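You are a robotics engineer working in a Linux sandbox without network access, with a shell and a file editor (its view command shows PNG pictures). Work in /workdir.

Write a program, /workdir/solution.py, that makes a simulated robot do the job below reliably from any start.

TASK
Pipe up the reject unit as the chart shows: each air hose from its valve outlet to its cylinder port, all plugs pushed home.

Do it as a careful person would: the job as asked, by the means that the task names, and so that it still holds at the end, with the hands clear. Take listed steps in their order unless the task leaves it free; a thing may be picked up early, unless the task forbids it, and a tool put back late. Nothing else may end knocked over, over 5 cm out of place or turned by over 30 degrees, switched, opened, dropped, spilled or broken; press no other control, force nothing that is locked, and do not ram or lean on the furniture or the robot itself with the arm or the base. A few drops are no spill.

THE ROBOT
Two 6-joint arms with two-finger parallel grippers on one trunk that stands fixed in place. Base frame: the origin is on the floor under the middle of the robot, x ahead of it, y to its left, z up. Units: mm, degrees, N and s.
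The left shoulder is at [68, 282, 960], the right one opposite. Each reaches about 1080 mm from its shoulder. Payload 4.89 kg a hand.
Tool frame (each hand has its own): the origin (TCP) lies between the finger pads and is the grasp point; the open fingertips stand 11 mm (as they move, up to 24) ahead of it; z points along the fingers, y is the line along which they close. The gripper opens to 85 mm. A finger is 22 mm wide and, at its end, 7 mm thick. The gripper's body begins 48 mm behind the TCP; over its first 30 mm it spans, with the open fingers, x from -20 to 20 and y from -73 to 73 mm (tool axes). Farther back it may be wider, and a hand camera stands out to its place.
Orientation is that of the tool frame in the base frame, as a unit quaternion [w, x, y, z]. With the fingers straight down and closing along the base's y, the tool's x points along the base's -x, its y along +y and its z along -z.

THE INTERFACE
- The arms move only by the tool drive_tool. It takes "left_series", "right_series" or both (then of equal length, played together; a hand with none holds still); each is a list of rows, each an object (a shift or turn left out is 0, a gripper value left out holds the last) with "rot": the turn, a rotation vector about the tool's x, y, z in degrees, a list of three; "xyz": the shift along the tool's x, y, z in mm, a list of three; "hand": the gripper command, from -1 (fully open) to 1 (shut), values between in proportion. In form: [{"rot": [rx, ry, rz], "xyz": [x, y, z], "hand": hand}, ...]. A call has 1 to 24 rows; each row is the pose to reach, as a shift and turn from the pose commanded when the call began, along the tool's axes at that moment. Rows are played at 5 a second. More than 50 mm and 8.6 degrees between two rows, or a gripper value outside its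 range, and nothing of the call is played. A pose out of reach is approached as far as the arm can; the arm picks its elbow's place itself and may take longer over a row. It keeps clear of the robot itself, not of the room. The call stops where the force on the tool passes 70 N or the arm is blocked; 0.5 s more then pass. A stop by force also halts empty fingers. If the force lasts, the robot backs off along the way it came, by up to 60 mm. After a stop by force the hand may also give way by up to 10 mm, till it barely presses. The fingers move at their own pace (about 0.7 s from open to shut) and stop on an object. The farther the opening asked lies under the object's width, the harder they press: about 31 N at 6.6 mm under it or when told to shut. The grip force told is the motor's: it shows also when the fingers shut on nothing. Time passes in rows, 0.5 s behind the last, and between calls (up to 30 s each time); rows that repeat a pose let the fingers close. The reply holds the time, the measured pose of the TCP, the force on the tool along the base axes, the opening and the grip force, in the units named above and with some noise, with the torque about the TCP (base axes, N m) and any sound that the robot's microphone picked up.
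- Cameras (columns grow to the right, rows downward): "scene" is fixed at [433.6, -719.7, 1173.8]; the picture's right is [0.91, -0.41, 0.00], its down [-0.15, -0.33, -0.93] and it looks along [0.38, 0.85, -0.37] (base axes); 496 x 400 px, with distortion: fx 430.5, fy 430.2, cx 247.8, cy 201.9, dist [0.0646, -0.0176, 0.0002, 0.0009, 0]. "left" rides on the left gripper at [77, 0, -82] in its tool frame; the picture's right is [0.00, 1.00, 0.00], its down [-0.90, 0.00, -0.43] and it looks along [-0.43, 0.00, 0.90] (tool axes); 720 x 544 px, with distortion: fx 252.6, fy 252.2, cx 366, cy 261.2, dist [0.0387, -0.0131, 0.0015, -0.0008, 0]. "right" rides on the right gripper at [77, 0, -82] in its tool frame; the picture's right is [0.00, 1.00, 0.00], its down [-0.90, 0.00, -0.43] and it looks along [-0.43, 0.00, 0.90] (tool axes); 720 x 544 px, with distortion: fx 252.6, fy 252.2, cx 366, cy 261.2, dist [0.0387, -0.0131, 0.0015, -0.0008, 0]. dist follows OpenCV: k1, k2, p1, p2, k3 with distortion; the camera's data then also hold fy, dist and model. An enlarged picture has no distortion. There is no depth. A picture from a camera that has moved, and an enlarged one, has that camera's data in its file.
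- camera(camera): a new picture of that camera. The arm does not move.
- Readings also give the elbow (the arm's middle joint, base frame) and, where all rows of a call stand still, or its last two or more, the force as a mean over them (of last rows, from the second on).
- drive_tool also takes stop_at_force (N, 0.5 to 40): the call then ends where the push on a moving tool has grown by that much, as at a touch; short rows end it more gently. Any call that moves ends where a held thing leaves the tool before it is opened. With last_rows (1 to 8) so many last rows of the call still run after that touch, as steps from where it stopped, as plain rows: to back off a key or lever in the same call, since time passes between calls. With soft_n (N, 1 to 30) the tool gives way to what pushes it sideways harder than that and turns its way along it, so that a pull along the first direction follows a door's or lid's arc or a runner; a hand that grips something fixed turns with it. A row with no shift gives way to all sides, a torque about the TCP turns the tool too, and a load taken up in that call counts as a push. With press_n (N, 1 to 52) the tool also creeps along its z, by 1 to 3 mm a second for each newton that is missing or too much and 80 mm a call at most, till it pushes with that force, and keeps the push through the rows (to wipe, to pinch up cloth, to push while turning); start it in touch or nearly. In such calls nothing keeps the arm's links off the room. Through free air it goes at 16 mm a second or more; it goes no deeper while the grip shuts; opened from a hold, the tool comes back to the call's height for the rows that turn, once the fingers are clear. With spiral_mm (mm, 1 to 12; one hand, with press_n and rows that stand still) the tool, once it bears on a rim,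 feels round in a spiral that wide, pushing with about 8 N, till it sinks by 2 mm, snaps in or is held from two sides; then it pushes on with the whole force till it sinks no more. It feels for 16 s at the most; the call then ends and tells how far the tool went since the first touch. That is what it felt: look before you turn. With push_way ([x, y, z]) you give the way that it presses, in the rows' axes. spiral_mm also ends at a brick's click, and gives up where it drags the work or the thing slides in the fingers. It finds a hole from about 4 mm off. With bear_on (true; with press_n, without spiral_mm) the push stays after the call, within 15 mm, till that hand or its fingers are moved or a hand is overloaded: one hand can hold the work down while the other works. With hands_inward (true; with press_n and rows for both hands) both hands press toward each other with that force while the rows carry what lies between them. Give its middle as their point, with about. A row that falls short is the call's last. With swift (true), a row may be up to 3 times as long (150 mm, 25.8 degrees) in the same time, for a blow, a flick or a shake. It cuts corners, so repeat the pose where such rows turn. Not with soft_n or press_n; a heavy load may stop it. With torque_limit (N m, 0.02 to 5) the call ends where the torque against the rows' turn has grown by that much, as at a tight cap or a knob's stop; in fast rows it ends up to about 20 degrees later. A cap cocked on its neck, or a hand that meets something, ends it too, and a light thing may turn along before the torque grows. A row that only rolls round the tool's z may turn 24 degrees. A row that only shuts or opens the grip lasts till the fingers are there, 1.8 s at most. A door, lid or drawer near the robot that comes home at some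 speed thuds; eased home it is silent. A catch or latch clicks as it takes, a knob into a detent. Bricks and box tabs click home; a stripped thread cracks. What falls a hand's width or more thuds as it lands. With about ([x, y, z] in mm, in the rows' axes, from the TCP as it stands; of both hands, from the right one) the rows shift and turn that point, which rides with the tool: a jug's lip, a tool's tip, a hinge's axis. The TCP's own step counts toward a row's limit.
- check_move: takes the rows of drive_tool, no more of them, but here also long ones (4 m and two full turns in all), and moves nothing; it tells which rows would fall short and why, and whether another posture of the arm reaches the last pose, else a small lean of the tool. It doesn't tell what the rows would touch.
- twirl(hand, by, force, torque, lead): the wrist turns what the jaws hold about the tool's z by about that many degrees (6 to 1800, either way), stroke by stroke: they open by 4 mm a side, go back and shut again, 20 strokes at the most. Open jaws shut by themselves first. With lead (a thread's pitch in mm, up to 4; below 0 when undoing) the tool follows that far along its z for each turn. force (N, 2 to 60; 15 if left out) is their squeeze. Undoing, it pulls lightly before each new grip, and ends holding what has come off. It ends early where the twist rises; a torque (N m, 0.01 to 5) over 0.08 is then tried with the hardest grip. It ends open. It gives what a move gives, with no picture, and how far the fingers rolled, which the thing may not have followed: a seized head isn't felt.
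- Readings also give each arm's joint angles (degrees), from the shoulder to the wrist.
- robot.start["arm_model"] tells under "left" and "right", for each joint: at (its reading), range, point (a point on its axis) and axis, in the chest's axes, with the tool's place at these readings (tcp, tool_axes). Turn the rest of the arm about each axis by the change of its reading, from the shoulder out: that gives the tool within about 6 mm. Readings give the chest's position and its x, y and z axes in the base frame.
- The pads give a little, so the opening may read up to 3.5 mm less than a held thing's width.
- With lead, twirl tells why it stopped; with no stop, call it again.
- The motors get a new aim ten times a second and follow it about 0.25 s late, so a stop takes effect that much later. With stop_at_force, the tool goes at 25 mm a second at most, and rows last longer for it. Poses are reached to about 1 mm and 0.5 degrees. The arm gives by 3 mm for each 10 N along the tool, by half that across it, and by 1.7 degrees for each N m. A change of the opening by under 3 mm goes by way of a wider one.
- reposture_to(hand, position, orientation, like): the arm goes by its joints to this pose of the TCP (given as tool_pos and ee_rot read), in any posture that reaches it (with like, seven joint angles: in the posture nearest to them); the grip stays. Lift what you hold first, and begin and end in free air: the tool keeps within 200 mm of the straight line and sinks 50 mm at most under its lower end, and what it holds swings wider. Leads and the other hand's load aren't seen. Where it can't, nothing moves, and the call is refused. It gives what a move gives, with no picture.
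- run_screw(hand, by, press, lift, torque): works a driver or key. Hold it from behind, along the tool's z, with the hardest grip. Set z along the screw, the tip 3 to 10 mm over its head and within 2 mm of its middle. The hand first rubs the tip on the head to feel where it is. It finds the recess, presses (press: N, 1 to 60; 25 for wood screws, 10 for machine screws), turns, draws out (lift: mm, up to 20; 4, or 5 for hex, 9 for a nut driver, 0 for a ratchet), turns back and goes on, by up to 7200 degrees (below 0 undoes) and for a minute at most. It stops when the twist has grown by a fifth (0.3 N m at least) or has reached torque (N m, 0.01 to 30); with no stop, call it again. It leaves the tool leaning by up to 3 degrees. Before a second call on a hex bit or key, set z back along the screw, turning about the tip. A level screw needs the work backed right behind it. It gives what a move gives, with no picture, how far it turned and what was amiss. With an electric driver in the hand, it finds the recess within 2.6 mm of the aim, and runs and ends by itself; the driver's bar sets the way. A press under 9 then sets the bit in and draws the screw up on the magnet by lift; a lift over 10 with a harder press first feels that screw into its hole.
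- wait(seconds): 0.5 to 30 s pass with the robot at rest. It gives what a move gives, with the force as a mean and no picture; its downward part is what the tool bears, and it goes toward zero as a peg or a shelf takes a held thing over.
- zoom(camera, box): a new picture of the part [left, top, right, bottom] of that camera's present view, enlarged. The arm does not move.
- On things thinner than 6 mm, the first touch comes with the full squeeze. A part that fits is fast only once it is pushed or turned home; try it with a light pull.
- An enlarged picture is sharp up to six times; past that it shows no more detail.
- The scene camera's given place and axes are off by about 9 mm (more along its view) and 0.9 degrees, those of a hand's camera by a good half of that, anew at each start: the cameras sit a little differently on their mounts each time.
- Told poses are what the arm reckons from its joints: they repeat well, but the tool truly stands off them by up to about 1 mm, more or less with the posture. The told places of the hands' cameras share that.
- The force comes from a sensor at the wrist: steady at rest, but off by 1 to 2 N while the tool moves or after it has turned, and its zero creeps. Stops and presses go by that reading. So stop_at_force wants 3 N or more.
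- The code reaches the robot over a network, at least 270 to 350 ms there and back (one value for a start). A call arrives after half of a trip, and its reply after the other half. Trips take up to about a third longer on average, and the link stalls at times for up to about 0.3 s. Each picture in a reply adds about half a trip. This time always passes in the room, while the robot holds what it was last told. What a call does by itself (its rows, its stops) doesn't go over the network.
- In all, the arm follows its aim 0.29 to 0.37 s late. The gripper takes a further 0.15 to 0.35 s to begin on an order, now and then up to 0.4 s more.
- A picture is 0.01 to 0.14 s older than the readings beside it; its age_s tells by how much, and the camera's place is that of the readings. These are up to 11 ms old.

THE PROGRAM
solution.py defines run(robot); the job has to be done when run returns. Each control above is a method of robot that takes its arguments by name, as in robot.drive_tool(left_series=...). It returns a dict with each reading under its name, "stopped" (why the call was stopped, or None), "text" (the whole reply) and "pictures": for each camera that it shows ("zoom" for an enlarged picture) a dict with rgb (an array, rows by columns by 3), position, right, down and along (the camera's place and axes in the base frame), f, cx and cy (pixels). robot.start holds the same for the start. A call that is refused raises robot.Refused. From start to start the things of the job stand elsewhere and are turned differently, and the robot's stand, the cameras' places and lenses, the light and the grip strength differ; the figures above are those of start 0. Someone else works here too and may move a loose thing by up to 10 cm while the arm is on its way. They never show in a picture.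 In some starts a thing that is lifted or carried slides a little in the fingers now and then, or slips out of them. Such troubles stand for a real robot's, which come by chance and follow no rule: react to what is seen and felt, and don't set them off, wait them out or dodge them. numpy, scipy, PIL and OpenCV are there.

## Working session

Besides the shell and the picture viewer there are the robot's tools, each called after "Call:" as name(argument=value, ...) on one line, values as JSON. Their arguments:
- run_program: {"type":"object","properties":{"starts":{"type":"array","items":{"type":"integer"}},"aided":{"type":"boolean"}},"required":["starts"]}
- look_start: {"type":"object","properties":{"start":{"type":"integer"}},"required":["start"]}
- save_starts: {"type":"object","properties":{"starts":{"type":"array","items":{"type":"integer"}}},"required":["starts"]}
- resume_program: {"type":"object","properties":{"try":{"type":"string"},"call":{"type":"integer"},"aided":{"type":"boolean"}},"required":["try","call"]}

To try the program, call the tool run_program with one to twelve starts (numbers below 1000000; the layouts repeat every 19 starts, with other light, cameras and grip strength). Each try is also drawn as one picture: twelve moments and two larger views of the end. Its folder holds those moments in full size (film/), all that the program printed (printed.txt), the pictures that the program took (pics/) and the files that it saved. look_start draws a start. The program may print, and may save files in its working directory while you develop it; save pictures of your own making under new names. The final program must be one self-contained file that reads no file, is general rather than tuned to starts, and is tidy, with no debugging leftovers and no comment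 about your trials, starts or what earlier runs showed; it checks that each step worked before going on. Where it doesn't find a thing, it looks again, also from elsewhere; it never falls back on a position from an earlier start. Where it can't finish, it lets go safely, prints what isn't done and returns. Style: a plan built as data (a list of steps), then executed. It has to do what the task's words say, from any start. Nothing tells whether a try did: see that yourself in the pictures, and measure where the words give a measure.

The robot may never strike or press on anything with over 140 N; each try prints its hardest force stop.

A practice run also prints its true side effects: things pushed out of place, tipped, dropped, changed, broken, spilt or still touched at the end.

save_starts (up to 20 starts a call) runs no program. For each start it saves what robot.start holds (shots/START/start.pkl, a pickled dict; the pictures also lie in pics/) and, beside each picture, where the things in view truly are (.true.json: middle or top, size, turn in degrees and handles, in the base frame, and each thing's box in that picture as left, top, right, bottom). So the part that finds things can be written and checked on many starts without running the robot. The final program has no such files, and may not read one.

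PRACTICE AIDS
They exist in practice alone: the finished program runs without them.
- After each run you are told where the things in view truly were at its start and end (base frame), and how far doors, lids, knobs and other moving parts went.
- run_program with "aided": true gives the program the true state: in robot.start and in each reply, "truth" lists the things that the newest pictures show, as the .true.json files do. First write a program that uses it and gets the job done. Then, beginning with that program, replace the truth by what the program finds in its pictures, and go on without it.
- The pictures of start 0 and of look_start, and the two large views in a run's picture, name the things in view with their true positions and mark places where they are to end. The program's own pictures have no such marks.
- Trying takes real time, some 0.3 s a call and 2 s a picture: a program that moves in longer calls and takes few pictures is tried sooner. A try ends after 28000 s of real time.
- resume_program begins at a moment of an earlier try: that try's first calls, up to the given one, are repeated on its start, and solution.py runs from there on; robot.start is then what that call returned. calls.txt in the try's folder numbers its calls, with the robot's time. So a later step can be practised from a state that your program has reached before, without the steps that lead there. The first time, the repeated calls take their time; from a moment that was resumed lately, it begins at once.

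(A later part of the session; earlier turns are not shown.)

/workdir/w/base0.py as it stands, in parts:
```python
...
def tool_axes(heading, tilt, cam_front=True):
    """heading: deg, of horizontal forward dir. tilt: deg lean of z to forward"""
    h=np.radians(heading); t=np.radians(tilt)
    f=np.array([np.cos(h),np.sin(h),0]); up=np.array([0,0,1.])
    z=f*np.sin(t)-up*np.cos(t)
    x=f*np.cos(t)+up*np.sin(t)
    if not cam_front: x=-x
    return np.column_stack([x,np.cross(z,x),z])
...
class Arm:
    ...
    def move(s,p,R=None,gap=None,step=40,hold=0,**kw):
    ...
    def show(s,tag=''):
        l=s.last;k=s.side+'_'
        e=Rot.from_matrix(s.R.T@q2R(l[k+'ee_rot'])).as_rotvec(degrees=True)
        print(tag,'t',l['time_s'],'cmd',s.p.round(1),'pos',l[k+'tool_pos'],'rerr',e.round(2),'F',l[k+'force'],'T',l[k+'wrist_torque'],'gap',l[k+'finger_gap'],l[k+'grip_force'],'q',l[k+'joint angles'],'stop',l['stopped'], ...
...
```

Call:
run_program(starts=[0], aided=true)

```text
start 0: the program ran to its end; ended at 11 s after 10 calls; force stops 0; side effects: none; picture: runs/002_start0/film.png
truly, at the start (base frame, mm): red air hose middle [779.0, 389.0, 743.0]; red hose plug middle [794.0, 274.0, 747.0], turned -162.0 degrees; red hose plug middle [836.0, 288.0, 747.0], turned -162.0 degrees; yellow air hose middle [689.0, 189.0, 743.0]; yellow hose plug middle [725.0, 79.0, 747.0], turned -151.0 degrees; yellow hose plug middle [763.0, 100.0, 747.0], turned -151.0 degrees; blue air hose middle [807.0, -234.0, 743.0]; blue hose plug middle [798.0, -118.0, 747.0], turned -7.0 degrees; blue hose plug middle [842.0, -123.0, 747.0], turned -7.0 degrees; green air hose middle [673.0, -290.0, 743.0]; green hose plug middle [689.0, -175.0, 747.0],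 turned -19.0 degrees; green hose plug middle [731.0, -190.0, 747.0], turned -19.0 degrees
truly, at the end (base frame, mm): red air hose middle [779.0, 389.0, 743.0]; red hose plug middle [794.0, 274.0, 747.0], turned -162.0 degrees; red hose plug middle [836.0, 288.0, 747.0], turned -162.0 degrees; yellow air hose middle [689.0, 189.0, 743.0]; yellow hose plug middle [725.0, 79.0, 747.0], turned -151.0 degrees; yellow hose plug middle [763.0, 100.0, 747.0], turned -151.0 degrees; blue air hose middle [807.0, -234.0, 743.0]; blue hose plug middle [798.0, -118.0, 747.0], turned -7.0 degrees; blue hose plug middle [842.0, -123.0, 747.0], turned -7.0 degrees; green air hose middle [673.0, -290.0, 743.0]; green hose plug middle [689.0, -175.0, 747.0], turned -19.0 degrees; green hose plug middle [731.0, -190.0, 747.0], turned -19.0 degrees; hose chart middle [1110.0, 71.0, 873.0], turned -94.0 degrees
 [14.0, 14.0, 46.0], 'yaw': -162.0, 'tilt': 90, 'foot_top_z': [740.0, 754.0]}, {'name': 'red hose plug', 'centre': [836.0, 288.0, 747.0], 'size': [14.0, 14.0, 46.0], 'yaw': -162.0, 'tilt': 90, 'foot_top_z': [740.0, 754.0]}, {'name': 'yellow air hose', 'centre': [689.0, 189.0, 743.0], 'corners': [[633.0, 246.0, 742.0], [715.0, 97.0, 747.0], [753.0, 118.0, 747.0], [665.0, 264.0, 742.0]], 'top_z': 747.0}, {'name': 'yellow hose plug', 'centre': [725.0, 79.0, 747.0], 'size': [14.0, 14.0, 46.0], 'yaw': -151.0, 'tilt': 90, 'foot_top_z': [740.0, 754.0]}, {'name': 'yellow hose plug', 'centre': [763.0, 100.0, 747.0], 'size': [14.0, 14.0, 46.0], 'yaw': -151.0, 'tilt': 90, 'foot_top_z': [740.0, 754.0]}, {'name': 'blue air hose', 'centre': [807.0, -234.0, 743.0], 'corners': [[782.0, -310.0, 742.0], [814.0, -316.0, 742.0], [839.0, -144.0, 747.0], [796.0, -139.0, 747.0]], 'top_z': 747.0},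 {'name': 'blue hose plug', 'centre': [798.0, -118.0, 747.0], 'size': [14.0, 14.0, 46.0], 'yaw': -7.0, 'tilt': 90, 'foot_top_z': [740.0, 754.0]}, {'name': 'blue hose plug', 'centre': [842.0, -123.0, 747.0], 'size': [14.0, 14.0, 46.0], 'yaw': -7.0, 'tilt': 90, 'foot_top_z': [740.0, 754.0]}, {'name': 'green air hose', 'centre': [673.0, -290.0, 743.0], 'corners': [[633.0, -354.0, 742.0], [666.0, -368.0, 742.0], [724.0, -209.0, 747.0], [682.0, -195.0, 747.0]], 'top_z': 747.0}, {'name': 'green hose plug', 'centre': [689.0, -175.0, 747.0], 'size': [14.0, 14.0, 46.0], 'yaw': -19.0, 'tilt': 90, 'foot_top_z': [740.0, 754.0]}, {'name': 'green hose plug', 'centre': [731.0, -190.0, 747.0], 'size': [14.0, 14.0, 46.0], 'yaw': -19.0, 'tilt': 90, 'foot_top_z': [740.0, 754.0]}, {'name': 'hose chart', 'centre': [1110.0, 71.0, 873.0], 'size': [420.0, 193.0, 265.0], 'yaw': -94.0, 'tilt': 0, 'foot_top_z': [740.0, 1005.0]}]
taken
3.02 times; it has an f, cx and cy of its own
{'position': array([ 644. , -120.3,  958.4]), 'right': array([ 0.0027,  1.    , -0.0034]), 'down': array([7.625e-01, 1.000e-04, 6.469e-01]), 'along': array([ 0.6469, -0.0042, -0.7625]), 'f': 764.0, 'cx': 377.3, 'cy': 247.2, 'age_s': 0.026, 'rgb': (546, 720, 3)}
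 t 6.1 cmd [780.  40. 840.] pos [779.3, 40.6, 839.7] rerr [-0.05 -0.13  0.25] F [-2.6, -0.4, 1.1] T [0.07, -0.24, 0.04] gap 85.0 0.0 q [27.3, 51.2, 0.0, 73.4, 151.8, 103.3, 24.4] stop None []
 t 9.3 cmd [ 800. -120.  820.] pos [799.9, -120.3, 820.0] rerr [0.   0.09 0.  ] F [-2.5, 0.0, 1.0] T [0.02, -0.22, 0.03] gap 85.0 0.0 q [14.6, 46.2, 0.0, 88.1, 163.3, 97.3, 12.8] stop None []
```

```bash
cd /workdir; ls -R runs/002_start0; cut -c1-600 runs/002_start0/printed.txt; cat runs/002_start0/calls.txt
```

```text
runs/002_start0:
calls.txt
film
film.png
pics
printed.txt
shots.pkl
solution.py

runs/002_start0/film:
00_0s.png
01_0s.png
02_0s.png
03_6s.png
04_6s.png
05_6s.png
06_6s.png
07_6s.png
08_6s.png
09_11s.png
10_11s.png
11_11s.png

runs/002_start0/pics:
000_left.json
000_left.png
000_right.json
000_right.png
000_scene.json
000_scene.png
002_right.json
002_right.png
003_zoom.json
003_zoom.png
006_right.json
006_right.png
007_zoom.json
007_zoom.png
009_right.json
009_right.png
010_zoom.json
010_zoom.png
011_zoom.json
011_zoom.png
/workdir/runs/002_start0 ['.link', 'solution.py', 'printed.txt', 'pics'] True
 t 2.9 cmd [ 740. -120.  900.] pos [739.7, -120.3, 899.8] rerr [0.24 0.18 0.08] F [-1.7, -0.2, 0.7] T [0.02, -0.21, 0.03] gap 85.0 0.0 q [14.7, 34.5, 0.0, 86.4, 135.2, 93.9, 14.3] stop None []
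time_s: 2.9
left_tool_pos: [554.4, 313.0, 1136.7]
left_ee_rot: [0.0, 0.0, 1.0, 0.0]
left_force: [-0.2, -0.1, 0.5]
left_wrist_torque: [0.02, -0.04, 0.0]
left_finger_gap: 85.0
left_grip_force: 0.0
left_joint angles: [-3.1, -0.6, 0.0, 91.5, 90.9, 90.0, -3.1]
left_elbow: [56.1, 412.9, 1385.1]
right_tool_pos: [739.7, -120.3, 899.8]
right_ee_rot: [0.129, 0.001, 0.992, -0.002]
right_force: [-1.7, -0.2, 0.7]
right_wrist_torque: [0.02, -0.21, 0.03]
right_finger_gap: 85.0
right_grip_force: 0.0
right_joint angles: [14.7, 34.5, 0.0, 86.4, 135.2, 93.9, 14.3]
right_elbow: [291.0, -352.1, 1310.0]
right joints allow a turn about the tool's z of: [160.0, -190.0]
chest position: [-0.1, -0.1, 959.9]
chest axes: [[1.0, 0.0001, 0.0], [-0.0001, 1.0, 0.0], [0.0, 0.0, 1.0]]
dict_keys(['stopped', 'text', 'time_s', 'left_tool_pos', 'left_ee_rot', 'left_force', 'left_wrist_torque', 'left_finger_gap', 'left_grip_force', 'left_joint angles', 'left_elbow', 'right_tool_pos', 'right_ee_rot', 'right_force', 'right_wrist_torque', 'right_finger_gap', 'right_grip_force', 'right_joint angles', 'right_elbow', "right joints allow a turn about the tool's z of", 'chest position', 'chest axes', 'truth', 'pictures'])
[{'name': 'red air hose', 'centre': [779.0, 389.0, 743.0], 'corners': [[740.0, 458.0, 742.0], [788.0, 294.0, 747.0], [829.0, 307.0, 747.0], [770.0, 470.0, 742.0]], 'top_z': 747.0}, {'name': 'red hose plug', 'centre': [794.0, 274.0, 747.0], 'size': [14.0, 14.0, 46.0], 'yaw': -162.0, 'tilt': 90, 'foot_top_z': [740.0, 754.0]}, {'name': 'red hose plug', 'centre': [836.0, 288.0, 747.0], 'size': [14.0, 14.0, 46.0], 'yaw': -162.0, 'tilt': 90, 'foot_top_z': [740.0, 754.0]}, {'name': 'yellow air hose', 'centre': [689.0, 189.0, 743.0], 'corners': [[633.0, 246.0, 742.0], [715.0, 97.0, 747.0], [753.0, 118
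taken
3.02 times; it has an f, cx and cy of its own
{'position': array([ 644. , -120.3,  958.4]), 'right': array([ 0.0027,  1.    , -0.0034]), 'down': array([7.625e-01, 1.000e-04, 6.469e-01]), 'along': array([ 0.6469, -0.0042, -0.7625]), 'f': 764.0, 'cx': 377.3, 'cy': 247.2, 'age_s': 0.026, 'rgb': (546, 720, 3)}
 t 6.1 cmd [780.  40. 840.] pos [779.3, 40.6, 839.7] rerr [-0.05 -0.13  0.25] F [-2.6, -0.4, 1.1] T [0.07, -0.24, 0.04] gap 85.0 0.0 q [27.3, 51.2, 0.0, 73.4, 151.8, 103.3, 24.4] stop None []
 t 9.3 cmd [ 800. -120.  820.] pos [799.9, -120.3, 820.0] rerr [0.   0.09 0.  ] F [-2.5, 0.0, 1.0] T [0.02, -0.22, 0.03] gap 85.0 0.0 q [14.6, 46.2, 0.0, 88.1, 163.3, 97.3, 12.8] stop None []
1 2.9 s drive_tool
2 3.2 s camera
3 3.8 s zoom
4 6.1 s drive_tool
5 6.5 s camera
6 7.0 s zoom
7 9.3 s drive_tool
8 9.8 s camera
9 10.3 s zoom
10 10.9 s zoom
```

```bash
cd /workdir; cat > w/mont.py <<'EOF'
import sys,cv2,numpy as np,os
# usage: mont.py out cols scale rot files...
out,cols,sc,rot=sys.argv[1],int(sys.argv[2]),float(sys.argv[3]),int(sys.argv[4])
ims=[]
for f in sys.argv[5:]:
    im=cv2.imread(f)
    if rot: im=im[::-1,::-1].copy()
    im=cv2.resize(im,None,fx=sc,fy=sc,interpolation=cv2.INTER_AREA if sc<1 else cv2.INTER_CUBIC)
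    cv2.putText(im,'/'.join(f.split('/')[-3::2])[:-4],(3,14),0,0.45,(0,255,255),1); ims.append(im)
H=max(i.shape[0] for i in ims);W=max(i.shape[1] for i in ims)
rows=(len(ims)+cols-1)//cols
M=np.zeros((rows*H,cols*W,3),np.uint8)
for k,i in enumerate(ims): M[k//cols*H:k//cols*H+i.shape[0],k%cols*W:k%cols*W+i.shape[1]]=i
cv2.imwrite(out,M)
EOF
python3 w/mont.py w/m.png 2 1 1 runs/002_start0/pics/{002_right,003_zoom,006_right,007_zoom,009_right,010_zoom}.png
```

```text
(no output)
```

View /workdir/w/m.png

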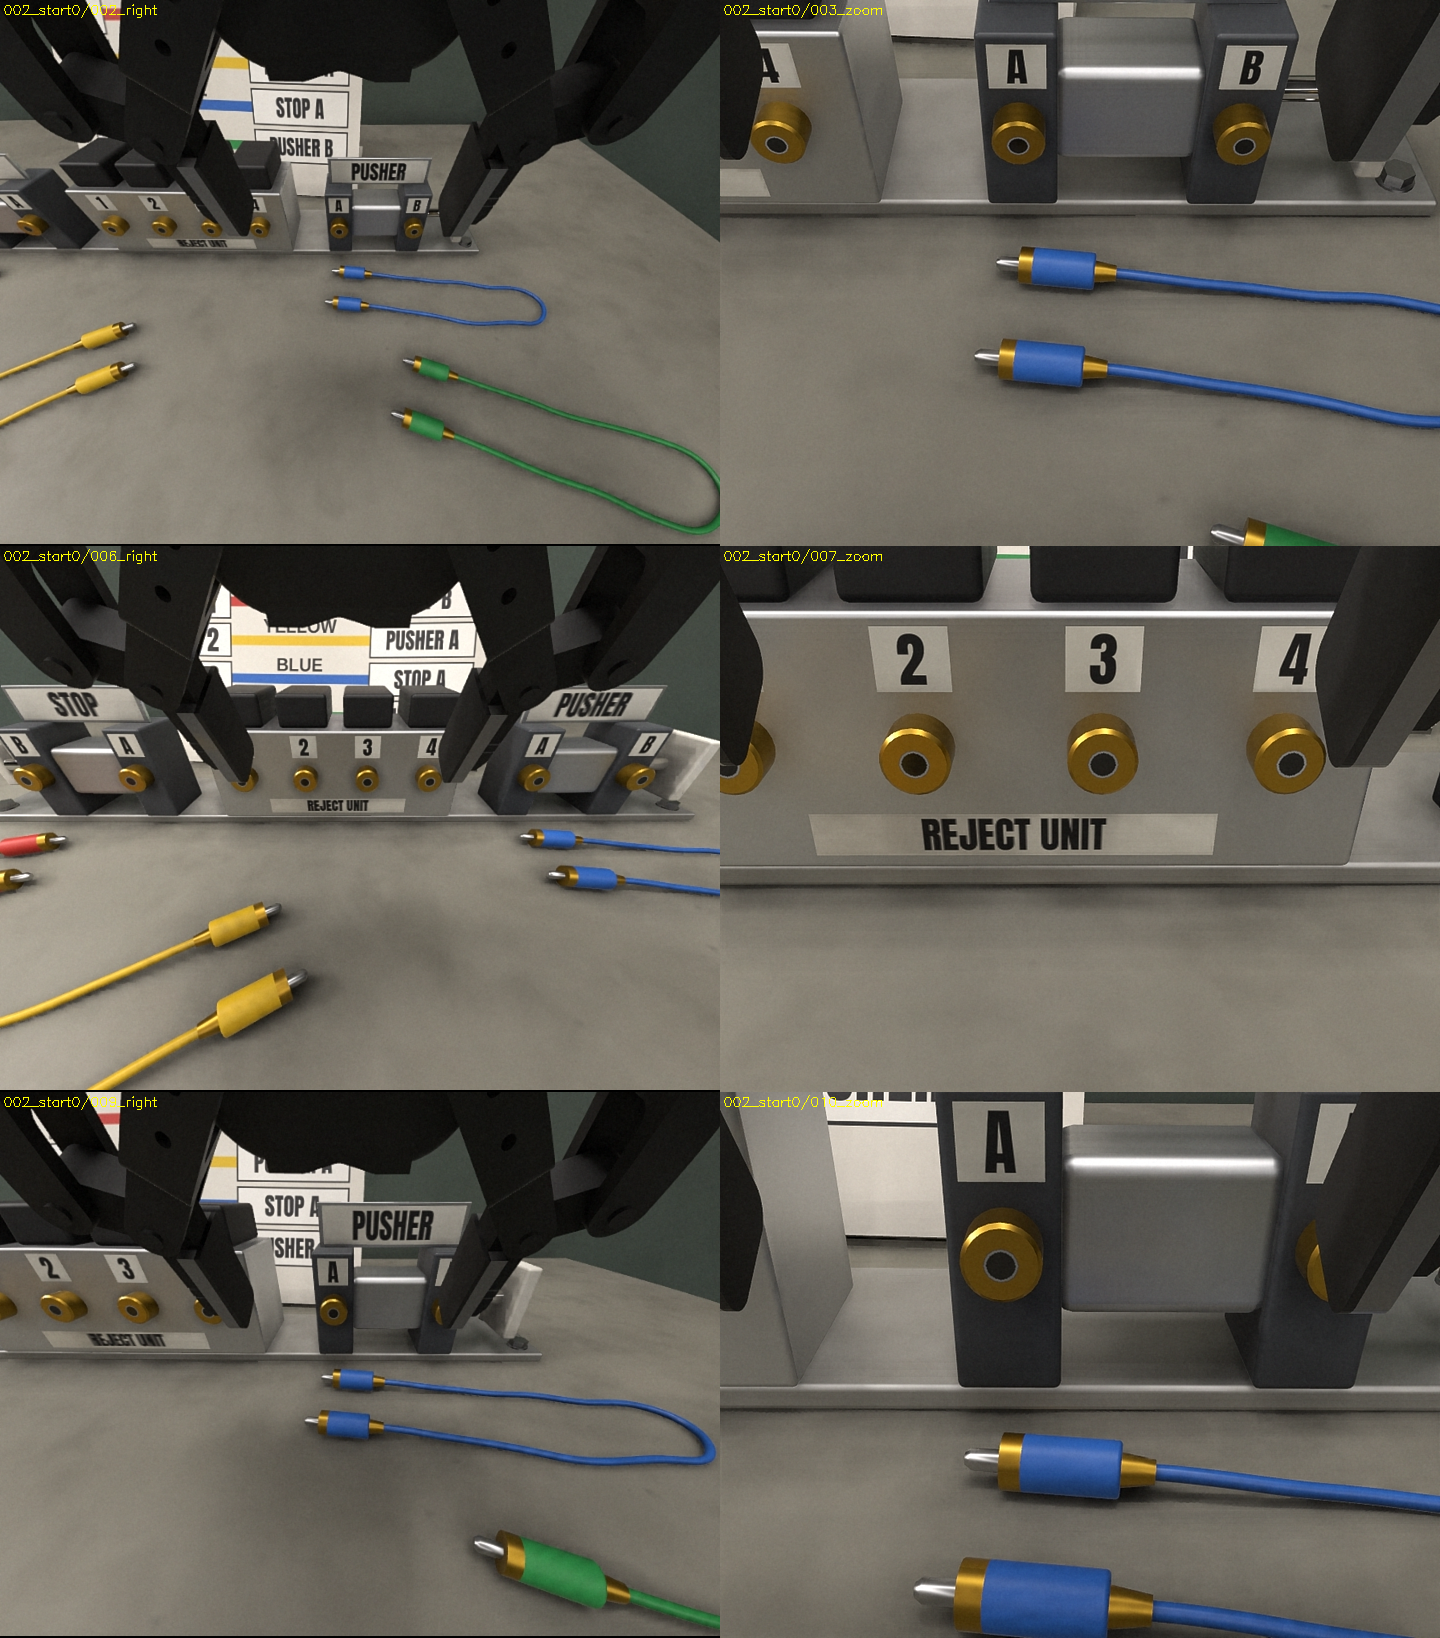

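View /workdir/runs/002_start0/pics/011_zoom.png

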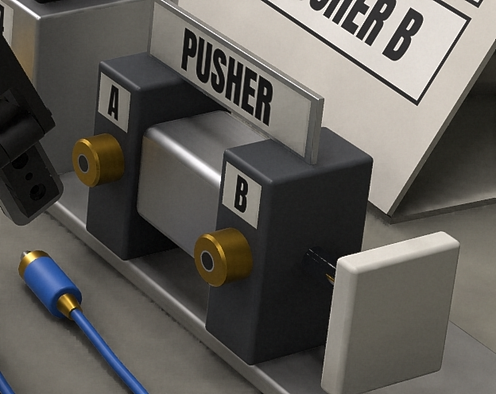

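```bash
cd /workdir; cat > w/cam0.py <<'EOF'
import numpy as np, cv2, json
def load(path):
    p=json.load(open(path+'.json')); p={k:(np.array(v) if isinstance(v,list) else v) for k,v in p.items()}
    p['rgb']=cv2.imread(path+'.png')[...,::-1].copy(); return p
def Kd(p):
    K=np.array([[p['f'],0,p['cx']],[0,p.get('fy',p['f']),p['cy']],[0,0,1.]]); return K,np.array(p.get('dist',np.zeros(5)),float)
def Rc(p): return np.column_stack([p['right'],p['down'],p['along']])
def ray(p,uv):
    K,d=Kd(p); n=cv2.undistortPoints(np.array(uv,float).reshape(-1,1,2),K,d).reshape(-1,2)
    v=np.column_stack([n,np.ones(len(n))])@Rc(p).T; return v/np.linalg.norm(v,axis=1)[:,None]
def proj(p,X):
    K,d=Kd(p); c=(np.array(X,float).reshape(-1,3)-p['position'])@Rc(p)
    return cv2.projectPoints(c,np.zeros(3),np.zeros(3),K,d)[0].reshape(-1,2)
def tri(obs):
    A=np.zeros((3,3));b=np.zeros(3)
    for p,uv in obs:
        v=ray(p,uv)[0];M=np.eye(3)-np.outer(v,v);A+=M;b+=M@p['position']
    return np.linalg.solve(A,b)
def onz(p,uv,z):
    v=ray(p,uv); return p['position']+v*((z-p['position'][2])/v[:,2])[:,None]
def onplane(p,uv,p0,n):
    v=ray(p,uv); return p['position']+v*(((np.array(p0)-p['position'])@n)/(v@n))[:,None]
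EOF
cat > w/t1.py <<'EOF'
import sys; sys.path.insert(0,'w')
from cam0 import *
np.set_printoptions(precision=1,suppress=True)
d='runs/002_start0/pics/'
P={n:load(d+n) for n in ['002_right','003_zoom','006_right','007_zoom','009_right','010_zoom']}
def holes(p):
    im=p['rgb'].astype(float); hsv=cv2.cvtColor(p['rgb'],cv2.COLOR_RGB2HSV)
    m=((hsv[...,0]>10)&(hsv[...,0]<30)&(hsv[...,1]>130)&(hsv[...,2]>50)).astype(np.uint8)
    cs,h=cv2.findContours(m,cv2.RETR_CCOMP,cv2.CHAIN_APPROX_NONE); out=[]
    for c,hh in zip(cs,h[0]):
        if hh[3]>=0 and cv2.contourArea(c)>20:
            M=cv2.moments(c); out.append((M['m10']/M['m00'],M['m01']/M['m00'],M['m00']))
    return np.array(sorted(out))
H={}
for n,p in P.items():
    H[n]=holes(p); print(n,H[n])
EOF
python3 w/t1.py
```

```text
002_right [[305.  311.3  46. ]
 [380.4 311.4  46.5]
 [460.8 312.2  48. ]
 [508.8 312.5  48. ]
 [557.5 312.9  48. ]
 [607.5 313.5  54. ]
 [691.6 314.1  33. ]]
003_zoom [[195.1 398.7 362.5]
 [421.2 399.5 358.5]
 [662.7 400.3 363.5]]
006_right [[ 77.  309.   96. ]
 [181.  308.2  94. ]
 [289.4 307.4  96. ]
 [352.  307.1  93.5]
 [414.6 306.9  86.5]
 [588.6 308.2  92.5]
 [693.4 308.4  95. ]]
007_zoom [[147.9 327.2 699. ]
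 [148.1 360.1  30.5]
 [333.7 360.5  28.5]
 [336.4 326.9 694. ]
 [359.  351.9  43.5]
 [525.3 326.7 683.5]
 [547.1 354.4  82. ]]
009_right [[386.1 322.  125. ]
 [395.2 332.1  21.5]
 [587.7 324.3 124. ]
 [664.3 325.2 125.5]]
010_zoom [[404.2 389.   32.5]
 [438.6 371.6 953.5]
 [466.4 401.7  86. ]]
```

```bash
cd /workdir; cat >> w/t1.py <<'EOF'
print('---')
obs={'PB':[('002_right',(305,311.3)),('003_zoom',(195.1,398.7)),('006_right',(77,309))],
'PA':[('002_right',(380.4,311.4)),('003_zoom',(421.2,399.5)),('006_right',(181,308.2)),('009_right',(386.1,322)),('010_zoom',(438.6,371.6))],
'4':[('002_right',(460.8,312.2)),('003_zoom',(662.7,400.3)),('006_right',(289.4,307.4))],
'3':[('002_right',(508.8,312.5)),('006_right',(352,307.1)),('009_right',(587.7,324.3))],
'2':[('002_right',(557.5,312.9)),('006_right',(414.6,306.9)),('009_right',(664.3,325.2))],
'SA':[('002_right',(691.6,314.1)),('006_right',(588.6,308.2))]}
from scipy.optimize import least_squares
from scipy.spatial.transform import Rotation as Rot
def adj(p,c):
    q=dict(p);R=Rc(p);q['position']=p['position']+R@c[:3];R2=R@Rot.from_rotvec(c[3:6],degrees=True).as_matrix()
    q['right'],q['down'],q['along']=R2.T;return q
X0=np.array([tri([(P[n],uv) for n,uv in o]) for o in obs.values()]);print(X0)
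def res(x):
    c=x[:6];X=x[6:].reshape(-1,3);r=[]
    for o,Xi in zip(obs.values(),X):
        for n,uv in o: r+=list((proj(adj(P[n],c),Xi)[0]-uv)/P[n]['f']*500)
    return np.r_[r,c[:3]/3,c[3:]/0.3]
s=least_squares(res,np.r_[np.zeros(6),X0.ravel()]);print(s.x[:6].round(2).tolist(),s.x[6:].reshape(-1,3),s.fun)
c=s.x[:6];X=s.x[6:].reshape(-1,3)
u=X[-1]-X[0];u/=np.linalg.norm(u);n=np.cross(u,[0,0,1]);print(u*100,n*100)
for nm in ['002_right','006_right']:
    Y=onplane(adj(P[nm],c),H[nm][:,:2],X[2],n);print(Y,(Y-X[3]/2-X[4]/2)@u)
p=adj(P['010_zoom'],c)
def f(x,y): return (719-(x-720),545-(y-1092))
print(onz(p,[f(914,1589),f(958,1594),f(985,1596),f(1109,1604),f(1153,1608)],747))
print(onz(p,[f(964,1459),f(1001,1463),f(1022,1464),f(1121,1469),f(1156,1470)],747))
EOF
python3 w/t1.py | sed -n '/---/,$p'
```

```text
---
[[ 860.8 -186.6  785.6]
 [ 860.4 -106.1  786.1]
 [ 859.8  -20.8  786.9]
 [ 859.4   29.   786.8]
 [ 859.2   79.   786.9]
 [ 859.4  214.9  787.3]]
[0.04, 0.66, 2.25, 0.11, -0.18, -0.15] [[ 861.9 -187.   785.1]
 [ 861.5 -106.6  785.2]
 [ 861.2  -21.6  785.4]
 [ 861.1   28.3  785.3]
 [ 860.9   78.2  785.2]
 [ 859.2  211.7  786.1]] [ 0.3  0.3 -0.3 -0.2 -0.  -0.1  0.   0.3  0.  -0.3 -0.   0.   0.2  0.1
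 -0.2 -0.1 -0.  -0.1 -0.1 -0.2  0.1  0.2 -0.1 -0.1  0.1 -0.1 -0.   0.2
  0.2 -0.  -0.1  0.  -0.1 -0.  -0.2 -0.2  0.1  0.2  0.   0.2  0.8  0.4
 -0.6 -0.5]
[ -0.7 100.    0.3] [100.    0.7  -0. ]
[[ 862.3 -187.3  784.5]
 [ 861.8 -106.6  784.9]
 [ 861.2  -21.6  785.5]
 [ 860.9   28.2  785.4]
 [ 860.6   77.8  785.5]
 [ 860.3  128.   785.7]
 [ 859.7  212.5  785.9]] [-240.6 -159.9  -74.8  -25.    24.6   74.7  159.2]
[[ 862.3 -187.6  784.9]
 [ 861.8 -106.8  785.1]
 [ 861.2  -21.7  785.3]
 [ 860.9   28.3  785.4]
 [ 860.6   78.1  785.3]
 [ 859.7  212.2  785.8]
 [ 859.2  291.3  785.8]] [-240.8 -160.1  -74.9  -24.9   24.9  159.   238. ]
[[ 797.2  -93.   747. ]
 [ 795.9 -101.3  747. ]
 [ 795.5 -106.4  747. ]
 [ 793.5 -129.3  747. ]
 [ 792.6 -137.3  747. ]]
[[ 839.2  -98.   747. ]
 [ 837.6 -106.7  747. ]
 [ 837.3 -111.6  747. ]
 [ 835.5 -134.3  747. ]
 [ 835.1 -142.3  747. ]]
```

```bash
cd /workdir; cat w/base0.py w/cam0.py > solution.py; cat >> solution.py <<'EOF'
def zoomat(robot,cam,pic,X,half):
    u,v=proj(pic,X)[0]; H,W=pic['rgb'].shape[:2]
    hw=half; hh=half*H/W
    u=np.clip(u,hw,W-hw); v=np.clip(v,hh,H-hh)
    return robot.zoom(camera=cam,box=[int(u-hw),int(v-hh),int(u+hw),int(v+hh)])
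def run(robot):
    a=Arm(robot,'left'); b=Arm(robot,'right')
    b.move([790,-70,820],tool_axes(80,30,False),hold=1); b.show()
    rp=robot.camera(camera='right')['pictures']['right']
    c=np.array([763,100,747.]); hd=-61; tilt=20
    R=tool_axes(hd,tilt,False); f=np.array([np.cos(np.radians(hd)),np.sin(np.radians(hd)),0])
    tip=c-2*f; tip[2]=740+1+11*np.sin(np.radians(tilt))
    p=tip-24*R[:,2]
    a.move(p+[0,0,100],R,gap=30,hold=1); a.show()
    robot.camera(camera='left')
    a.move(p+[0,0,20],R,hold=1); a.show()
    robot.camera(camera='left')
    a.move(p+[0,0,-6],R,step=2,stop_at_force=4); a.show('touch'); print(p)
    zoomat(robot,'right',rp,c,80)
    a.move(p,R,hold=1); a.show()
    a.move(p,R,gap=0,hold=1); a.show('closed')
    lp=robot.camera(camera='left')['pictures']['left']
    zoomat(robot,'left',lp,c,90)
    zoomat(robot,'right',rp,c,80)
    rel=R.T@(c-p)
    a.move(p+[0,0,40],R,hold=1); a.show('lift')
    R2=tool_axes(0.3,tilt,False); port=np.array([860.8,78.2,785]); n=np.array([1,0.005,0])
    def at(d): return port+n*(d-23)-R2@rel
    a.move(at(-25),R2,hold=2); a.show('pre')
    lp=robot.camera(camera='left')['pictures']['left']
    robot.camera(camera='right')
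    a.move(at(-4),R2,hold=2); a.show('pre')
    zoomat(robot,'left',lp,port-n*40,90)
    zoomat(robot,'right',rp,port-n*10,60)
    for d in np.arange(-2,18,1.5):
        r=a.move(at(d),R2,hold=3); a.show('in %.1f'%d); print([l for l in r['text'].split('\n') if not l.startswith(('left','right','chest','time'))])
        if abs(r['left_force'][0])>30: break
    zoomat(robot,'left',lp,port-n*40,90)
    r=zoomat(robot,'right',rp,port-n*10,60)
    print([t for t in r['truth'] if 'yellow' in t['name']])
EOF
```

```text
(no output)
```

Call:
run_program(starts=[0], aided=true)

```text
start 0: the program ran to its end; ended at 50 s after 34 calls; force stops 0; side effects: yellow hose b is still touched; picture: runs/003_start0/film.png
truly, at the start (base frame, mm): red air hose middle [779.0, 389.0, 743.0]; red hose plug middle [794.0, 274.0, 747.0], turned -162.0 degrees; red hose plug middle [836.0, 288.0, 747.0], turned -162.0 degrees; yellow air hose middle [689.0, 189.0, 743.0]; yellow hose plug middle [725.0, 79.0, 747.0], turned -151.0 degrees; yellow hose plug middle [763.0, 100.0, 747.0], turned -151.0 degrees; blue air hose middle [807.0, -234.0, 743.0]; blue hose plug middle [798.0, -118.0, 747.0], turned -7.0 degrees; blue hose plug middle [842.0, -123.0, 747.0], turned -7.0 degrees; green air hose middle [673.0, -290.0, 743.0]; green hose plug middle [689.0, -175.0, 747.0], turned -19.0 degrees; green hose plug middle [731.0, -190.0, 747.0], turned -19.0 degrees
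truly, at the end (base frame, mm): red air hose middle [779.0, 389.0, 743.0]; red hose plug middle [794.0, 274.0, 747.0], turned -162.0 degrees; red hose plug middle [836.0, 288.0, 747.0], turned -162.0 degrees; yellow air hose middle [716.0, 47.0, 755.0]; yellow hose plug middle [791.0, -64.0, 747.0], turned -132.0 degrees; yellow hose plug middle [841.0, 78.0, 785.0], turned -90.0 degrees; blue air hose middle [807.0, -234.0, 743.0]; blue hose plug middle [798.0, -118.0, 747.0], turned -7.0 degrees; blue hose plug middle [842.0, -123.0, 747.0], turned -7.0 degrees; green air hose middle [673.0, -290.0, 743.0]; green hose plug middle [689.0, -175.0, 747.0], turned -19.0 degrees; green hose plug middle [731.0, -190.0, 747.0], turned -19.0 degrees; hose chart middle [1110.0, 71.0, 873.0], turned -94.0 degrees
6  78.  805.3] pos [828.1, 78.4, 805.4] rerr [ 0.16  0.19 -0.08] F [-0.7, 2.5, 1.1] T [-0.31, -0.02, -0.09] gap 14.0 31.0 q [16.4, 52.2, 0.0, 72.0, 143.3, 95.4, 15.8] stop None []
[]
in 2.5 t 34.2 cmd [830.1  78.  805.3] pos [829.9, 78.7, 805.2] rerr [0.17 0.3  0.04] F [-2.5, 1.5, 1.3] T [-0.25, 0.05, -0.08] gap 14.0 30.6 q [16.3, 52.4, 0.0, 71.6, 143.0, 95.4, 15.7] stop None []
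[]
in 4.0 t 35.9 cmd [831.6  78.1 805.3] pos [830.2, 78.4, 805.3] rerr [-0.09  0.55 -0.15] F [-7.2, 3.9, 1.7] T [-0.23, 0.06, -0.01] gap 14.0 30.8 q [16.4, 52.5, 0.0, 71.2, 142.5, 95.5, 15.9] stop None []
[]
in 5.5 t 37.7 cmd [833.1  78.1 805.3] pos [830.4, 78.2, 805.4] rerr [ 0.04  0.77 -0.06] F [-11.5, 4.0, 2.1] T [-0.26, 0.18, -0.03] gap 14.0 30.9 q [16.3, 52.6, 0.0, 71.0, 142.1, 95.4, 15.9] stop None []
[]
in 7.0 t 39.5 cmd [834.6  78.1 805.3] pos [830.6, 77.8, 805.3] rerr [ 0.04  0.89 -0.06] F [-16.1, 3.6, 2.4] T [-0.27, 0.23, -0.02] gap 14.0 31.6 q [16.3, 52.6, 0.0, 70.7, 141.8, 95.3, 15.8] stop None []
[]
in 8.5 t 41.3 cmd [836.1  78.1 805.3] pos [830.7, 77.8, 805.3] rerr [0.17 1.11 0.04] F [-20.1, 3.5, 2.9] T [-0.3, 0.3, -0.04] gap 14.0 31.5 q [16.3, 52.7, 0.0, 70.5, 141.4, 95.2, 15.8] stop None []
[]
in 10.0 t 43.1 cmd [837.6  78.1 805.3] pos [830.8, 77.7, 805.3] rerr [ 0.04  1.24 -0.06] F [-22.9, 4.2, 3.4] T [-0.21, 0.31, 0.01] gap 14.0 30.5 q [16.3, 52.8, 0.0, 70.3, 141.1, 95.3, 15.8] stop None []
[]
in 11.5 t 44.9 cmd [839.1  78.1 805.3] pos [831.5, 77.8, 805.1] rerr [0.06 1.36 0.06] F [-24.9, 3.7, 3.8] T [-0.26, 0.44, -0.02] gap 14.0 30.6 q [16.3, 52.9, 0.0, 70.1, 140.8, 95.2, 15.8] stop None []
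[]
in 13.0 t 46.7 cmd [840.6  78.1 805.3] pos [831.7, 77.7, 805.2] rerr [-0.07  1.58 -0.04] F [-29.0, 4.8, 2.7] T [-0.24, 0.39, 0.01] gap 14.0 31.6 q [16.3, 53.0, 0.0, 69.8, 140.3, 95.2, 15.8] stop None []
[]
in 14.5 t 48.5 cmd [842.1  78.1 805.3] pos [832.9, 77.7, 805.3] rerr [-0.07  1.7  -0.04] F [-31.4, 3.9, 4.2] T [-0.31, 0.44, -0.05] gap 14.0 30.4 q [16.2, 53.1, 0.0, 69.5, 140.1, 95.1, 15.7] stop None []
[]
[{'name': 'yellow air hose', 'centre': [717.0, 48.0, 755.0], 'corners': [[642.0, 56.0, 742.0], [777.0, -48.0, 747.0], [820.0, 78.0, 786.0], [654.0, 90.0, 746.0]], 'top_z': 787.0}, {'name': 'yellow hose plug', 'centre': [792.0, -62.0, 747.0], 'size': [14.0, 14.0, 46.0], 'yaw': -132.0, 'tilt': 90, 'foot_top_z': [739.0, 755.0]}, {'name': 'yellow hose plug', 'centre': [841.0, 78.0, 785.0], 'size': [14.0, 14.0, 46.0], 'yaw': -90.0, 'tilt': 87, 'foot_top_z': [777.0, 794.0]}]
```

```bash
cd /workdir; d=$(ls -d runs/* | tail -1); cut -c1-700 $d/printed.txt; ls $d/pics/*.png; python3 w/mont.py w/m.png 3 0.9 1 $(ls $d/pics/*.png | tail -n +4)
```

```text
 t 3.3 cmd [790. -70. 820.] pos [790.0, -69.9, 819.7] rerr [ 0.04 -0.04 -0.18] F [0.5, -0.2, 2.8] T [-0.18, 0.1, 0.05] gap 85.0 0.0 q [7.7, 48.3, 0.0, 77.7, 136.0, 61.6, -69.9] stop None []
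 t 6.9 cmd [758.1 108.9 867.3] pos [758.2, 108.7, 866.7] rerr [-0.05  0.13  0.16] F [1.5, -3.0, -0.7] T [0.36, 0.14, -0.02] gap 30.4 0.0 q [9.0, 38.6, 0.0, 85.5, 136.7, 74.5, -50.4] stop None []
 t 9.1 cmd [758.1 108.9 787.3] pos [757.9, 108.7, 786.9] rerr [-0.05  0.13  0.16] F [1.3, -2.3, -0.8] T [0.26, 0.11, -0.02] gap 30.4 0.1 q [9.0, 45.3, 0.0, 87.6, 145.5, 74.5, -50.4] stop None []
touch t 13.4 cmd [758.  109.1 765.9] pos [758.0, 109.1, 765.9] rerr [0. 0. 0.] F [0.2, -0.1, 0.9] T [-0.01, 0.03, 0.0] gap 30.4 0.1 q [8.9, 47.2, 0.0, 87.7, 147.5, 74.5, -50.4] stop stopped in row 14 (left hand): the force on the tool changed by as much as was asked; the commanded pose now lies on the row's line, as far along as the tool got []
[758.05082902 108.9285408  767.31484448]
 t 15.3 cmd [758.1 108.9 767.3] pos [758.1, 108.8, 767.1] rerr [-0.22  0.08  0.09] F [0.7, -0.1, -0.3] T [0.0, 0.07, -0.02] gap 30.4 0.1 q [9.0, 47.1, 0.0, 87.7, 147.5, 74.5, -50.4] stop None []
closed t 17.1 cmd [758.1 108.9 767.3] pos [758.1, 108.9, 767.0] rerr [ 0.27 -0.21  0.  ] F [0.2, -0.2, 0.5] T [0.04, 0.03, -0.01] gap 14.0 31.0 q [8.8, 47.2, 0.0, 87.7, 147.4, 74.0, -50.5] stop None []
lift t 20.2 cmd [758.1 108.9 807.3] pos [758.3, 108.8, 807.6] rerr [ 0.27 -0.21  0.  ] F [0.1, -0.3, -0.9] T [0.0, 0.0, -0.02] gap 14.0 30.9 q [8.8, 43.4, 0.0, 87.2, 143.2, 74.0, -50.5] stop None []
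pre t 23.2 cmd [802.6  77.9 805.3] pos [802.7, 77.7, 805.2] rerr [ 0.16  0.19 -0.08] F [-1.1, 2.4, 1.1] T [-0.29, -0.07, -0.08] gap 14.0 30.7 q [17.0, 49.6, 0.0, 77.3, 145.9, 95.7, 16.4] stop None []
pre t 25.9 cmd [823.6  78.  805.3] pos [823.9, 78.2, 805.6] rerr [ 0.16  0.19 -0.08] F [-0.7, 2.4, 1.2] T [-0.29, -0.01, -0.08] gap 14.0 30.9 q [16.5, 51.7, 0.0, 72.9, 143.7, 95.5, 15.9] stop None []
in -2.0 t 28.8 cmd [825.6  78.  805.3] pos [825.9, 78.3, 805.6] rerr [ 0.16  0.19 -0.08] F [-0.2, 2.5, 1.7] T [-0.3, 0.07, -0.08] gap 14.0 30.6 q [16.4, 51.9, 0.0, 72.5, 143.5, 95.5, 15.8] stop None []
[]
in -0.5 t 30.6 cmd [827.1  78.  805.3] pos [827.0, 77.8, 805.5] rerr [ 0.16  0.19 -0.08] F [-0.7, 2.3, 1.5] T [-0.28, 0.0, -0.08] gap 14.0 30.6 q [16.4, 52.1, 0.0, 72.2, 143.4, 95.5, 15.9] stop None []
[]
in 1.0 t 32.4 cmd [828.6  78.  805.3] pos [828.1, 78.4, 805.4] rerr [ 0.16  0.19 -0.08] F [-0.7, 2.5, 1.1] T [-0.31, -0.02, -0.09] gap 14.0 31.0 q [16.4, 52.2, 0.0, 72.0, 143.3, 95.4, 15.8] stop None []
[]
in 2.5 t 34.2 cmd [830.1  78.  805.3] pos [829.9, 78.7, 805.2] rerr [0.17 0.3  0.04] F [-2.5, 1.5, 1.3] T [-0.25, 0.05, -0.08] gap 14.0 30.6 q [16.3, 52.4, 0.0, 71.6, 143.0, 95.4, 15.7] stop None []
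[]
in 4.0 t 35.9 cmd [831.6  78.1 805.3] pos [830.2, 78.4, 805.3] rerr [-0.09  0.55 -0.15] F [-7.2, 3.9, 1.7] T [-0.23, 0.06, -0.01] gap 14.0 30.8 q [16.4, 52.5, 0.0, 71.2, 142.5, 95.5, 15.9] stop None []
[]
in 5.5 t 37.7 cmd [833.1  78.1 805.3] pos [830.4, 78.2, 805.4] rerr [ 0.04  0.77 -0.06] F [-11.5, 4.0, 2.1] T [-0.26, 0.18, -0.03] gap 14.0 30.9 q [16.3, 52.6, 0.0, 71.0, 142.1, 95.4, 15.9] stop None []
[]
in 7.0 t 39.5 cmd [834.6  78.1 805.3] pos [830.6, 77.8, 805.3] rerr [ 0.04  0.89 -0.06] F [-16.1, 3.6, 2.4] T [-0.27, 0.23, -0.02] gap 14.0 31.6 q [16.3, 52.6, 0.0, 70.7, 141.8, 95.3, 15.8] stop None []
[]
in 8.5 t 41.3 cmd [836.1  78.1 805.3] pos [830.7, 77.8, 805.3] rerr [0.17 1.11 0.04] F [-20.1, 3.5, 2.9] T [-0.3, 0.3, -0.04] gap 14.0 31.5 q [16.3, 52.7, 0.0, 70.5, 141.4, 95.2, 15.8] stop None []
[]
in 10.0 t 43.1 cmd [837.6  78.1 805.3] pos [830.8, 77.7, 805.3] rerr [ 0.04  1.24 -0.06] F [-22.9, 4.2, 3.4] T [-0.21, 0.31, 0.01] gap 14.0 30.5 q [16.3, 52.8, 0.0, 70.3, 141.1, 95.3, 15.8] stop None []
[]
in 11.5 t 44.9 cmd [839.1  78.1 805.3] pos [831.5, 77.8, 805.1] rerr [0.06 1.36 0.06] F [-24.9, 3.7, 3.8] T [-0.26, 0.44, -0.02] gap 14.0 30.6 q [16.3, 52.9, 0.0, 70.1, 140.8, 95.2, 15.8] stop None []
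[]
in 13.0 t 46.7 cmd [840.6  78.1 805.3] pos [831.7, 77.7, 805.2] rerr [-0.07  1.58 -0.04] F [-29.0, 4.8, 2.7] T [-0.24, 0.39, 0.01] gap 14.0 31.6 q [16.3, 53.0, 0.0, 69.8, 140.3, 95.2, 15.8] stop None []
[]
in 14.5 t 48.5 cmd [842.1  78.1 805.3] pos [832.9, 77.7, 805.3] rerr [-0.07  1.7  -0.04] F [-31.4, 3.9, 4.2] T [-0.31, 0.44, -0.05] gap 14.0 30.4 q [16.2, 53.1, 0.0, 69.5, 140.1, 95.1, 15.7] stop None []
[]
[{'name': 'yellow air hose', 'centre': [717.0, 48.0, 755.0], 'corners': [[642.0, 56.0, 742.0], [777.0, -48.0, 747.0], [820.0, 78.0, 786.0], [654.0, 90.0, 746.0]], 'top_z': 787.0}, {'name': 'yellow hose plug', 'centre': [792.0, -62.0, 747.0], 'size': [14.0, 14.0, 46.0], 'yaw': -132.0, 'tilt': 90, 'foot_top_z': [739.0, 755.0]}, {'name': 'yellow hose plug', 'centre': [841.0, 78.0, 785.0], 'size': [14.0, 14.0, 46.0], 'yaw': -90.0, 'tilt': 87, 'foot_top_z': [777.0, 794.0]}]
runs/003_start0/pics/000_left.png
runs/003_start0/pics/000_right.png
runs/003_start0/pics/000_scene.png
runs/003_start0/pics/002_right.png
runs/003_start0/pics/005_left.png
runs/003_start0/pics/007_left.png
runs/003_start0/pics/010_zoom.png
runs/003_start0/pics/013_left.png
runs/003_start0/pics/014_zoom.png
runs/003_start0/pics/015_zoom.png
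runs/003_start0/pics/019_left.png
runs/003_start0/pics/021_right.png
runs/003_start0/pics/023_zoom.png
runs/003_start0/pics/024_zoom.png
runs/003_start0/pics/041_zoom.png
runs/003_start0/pics/042_zoom.png
```

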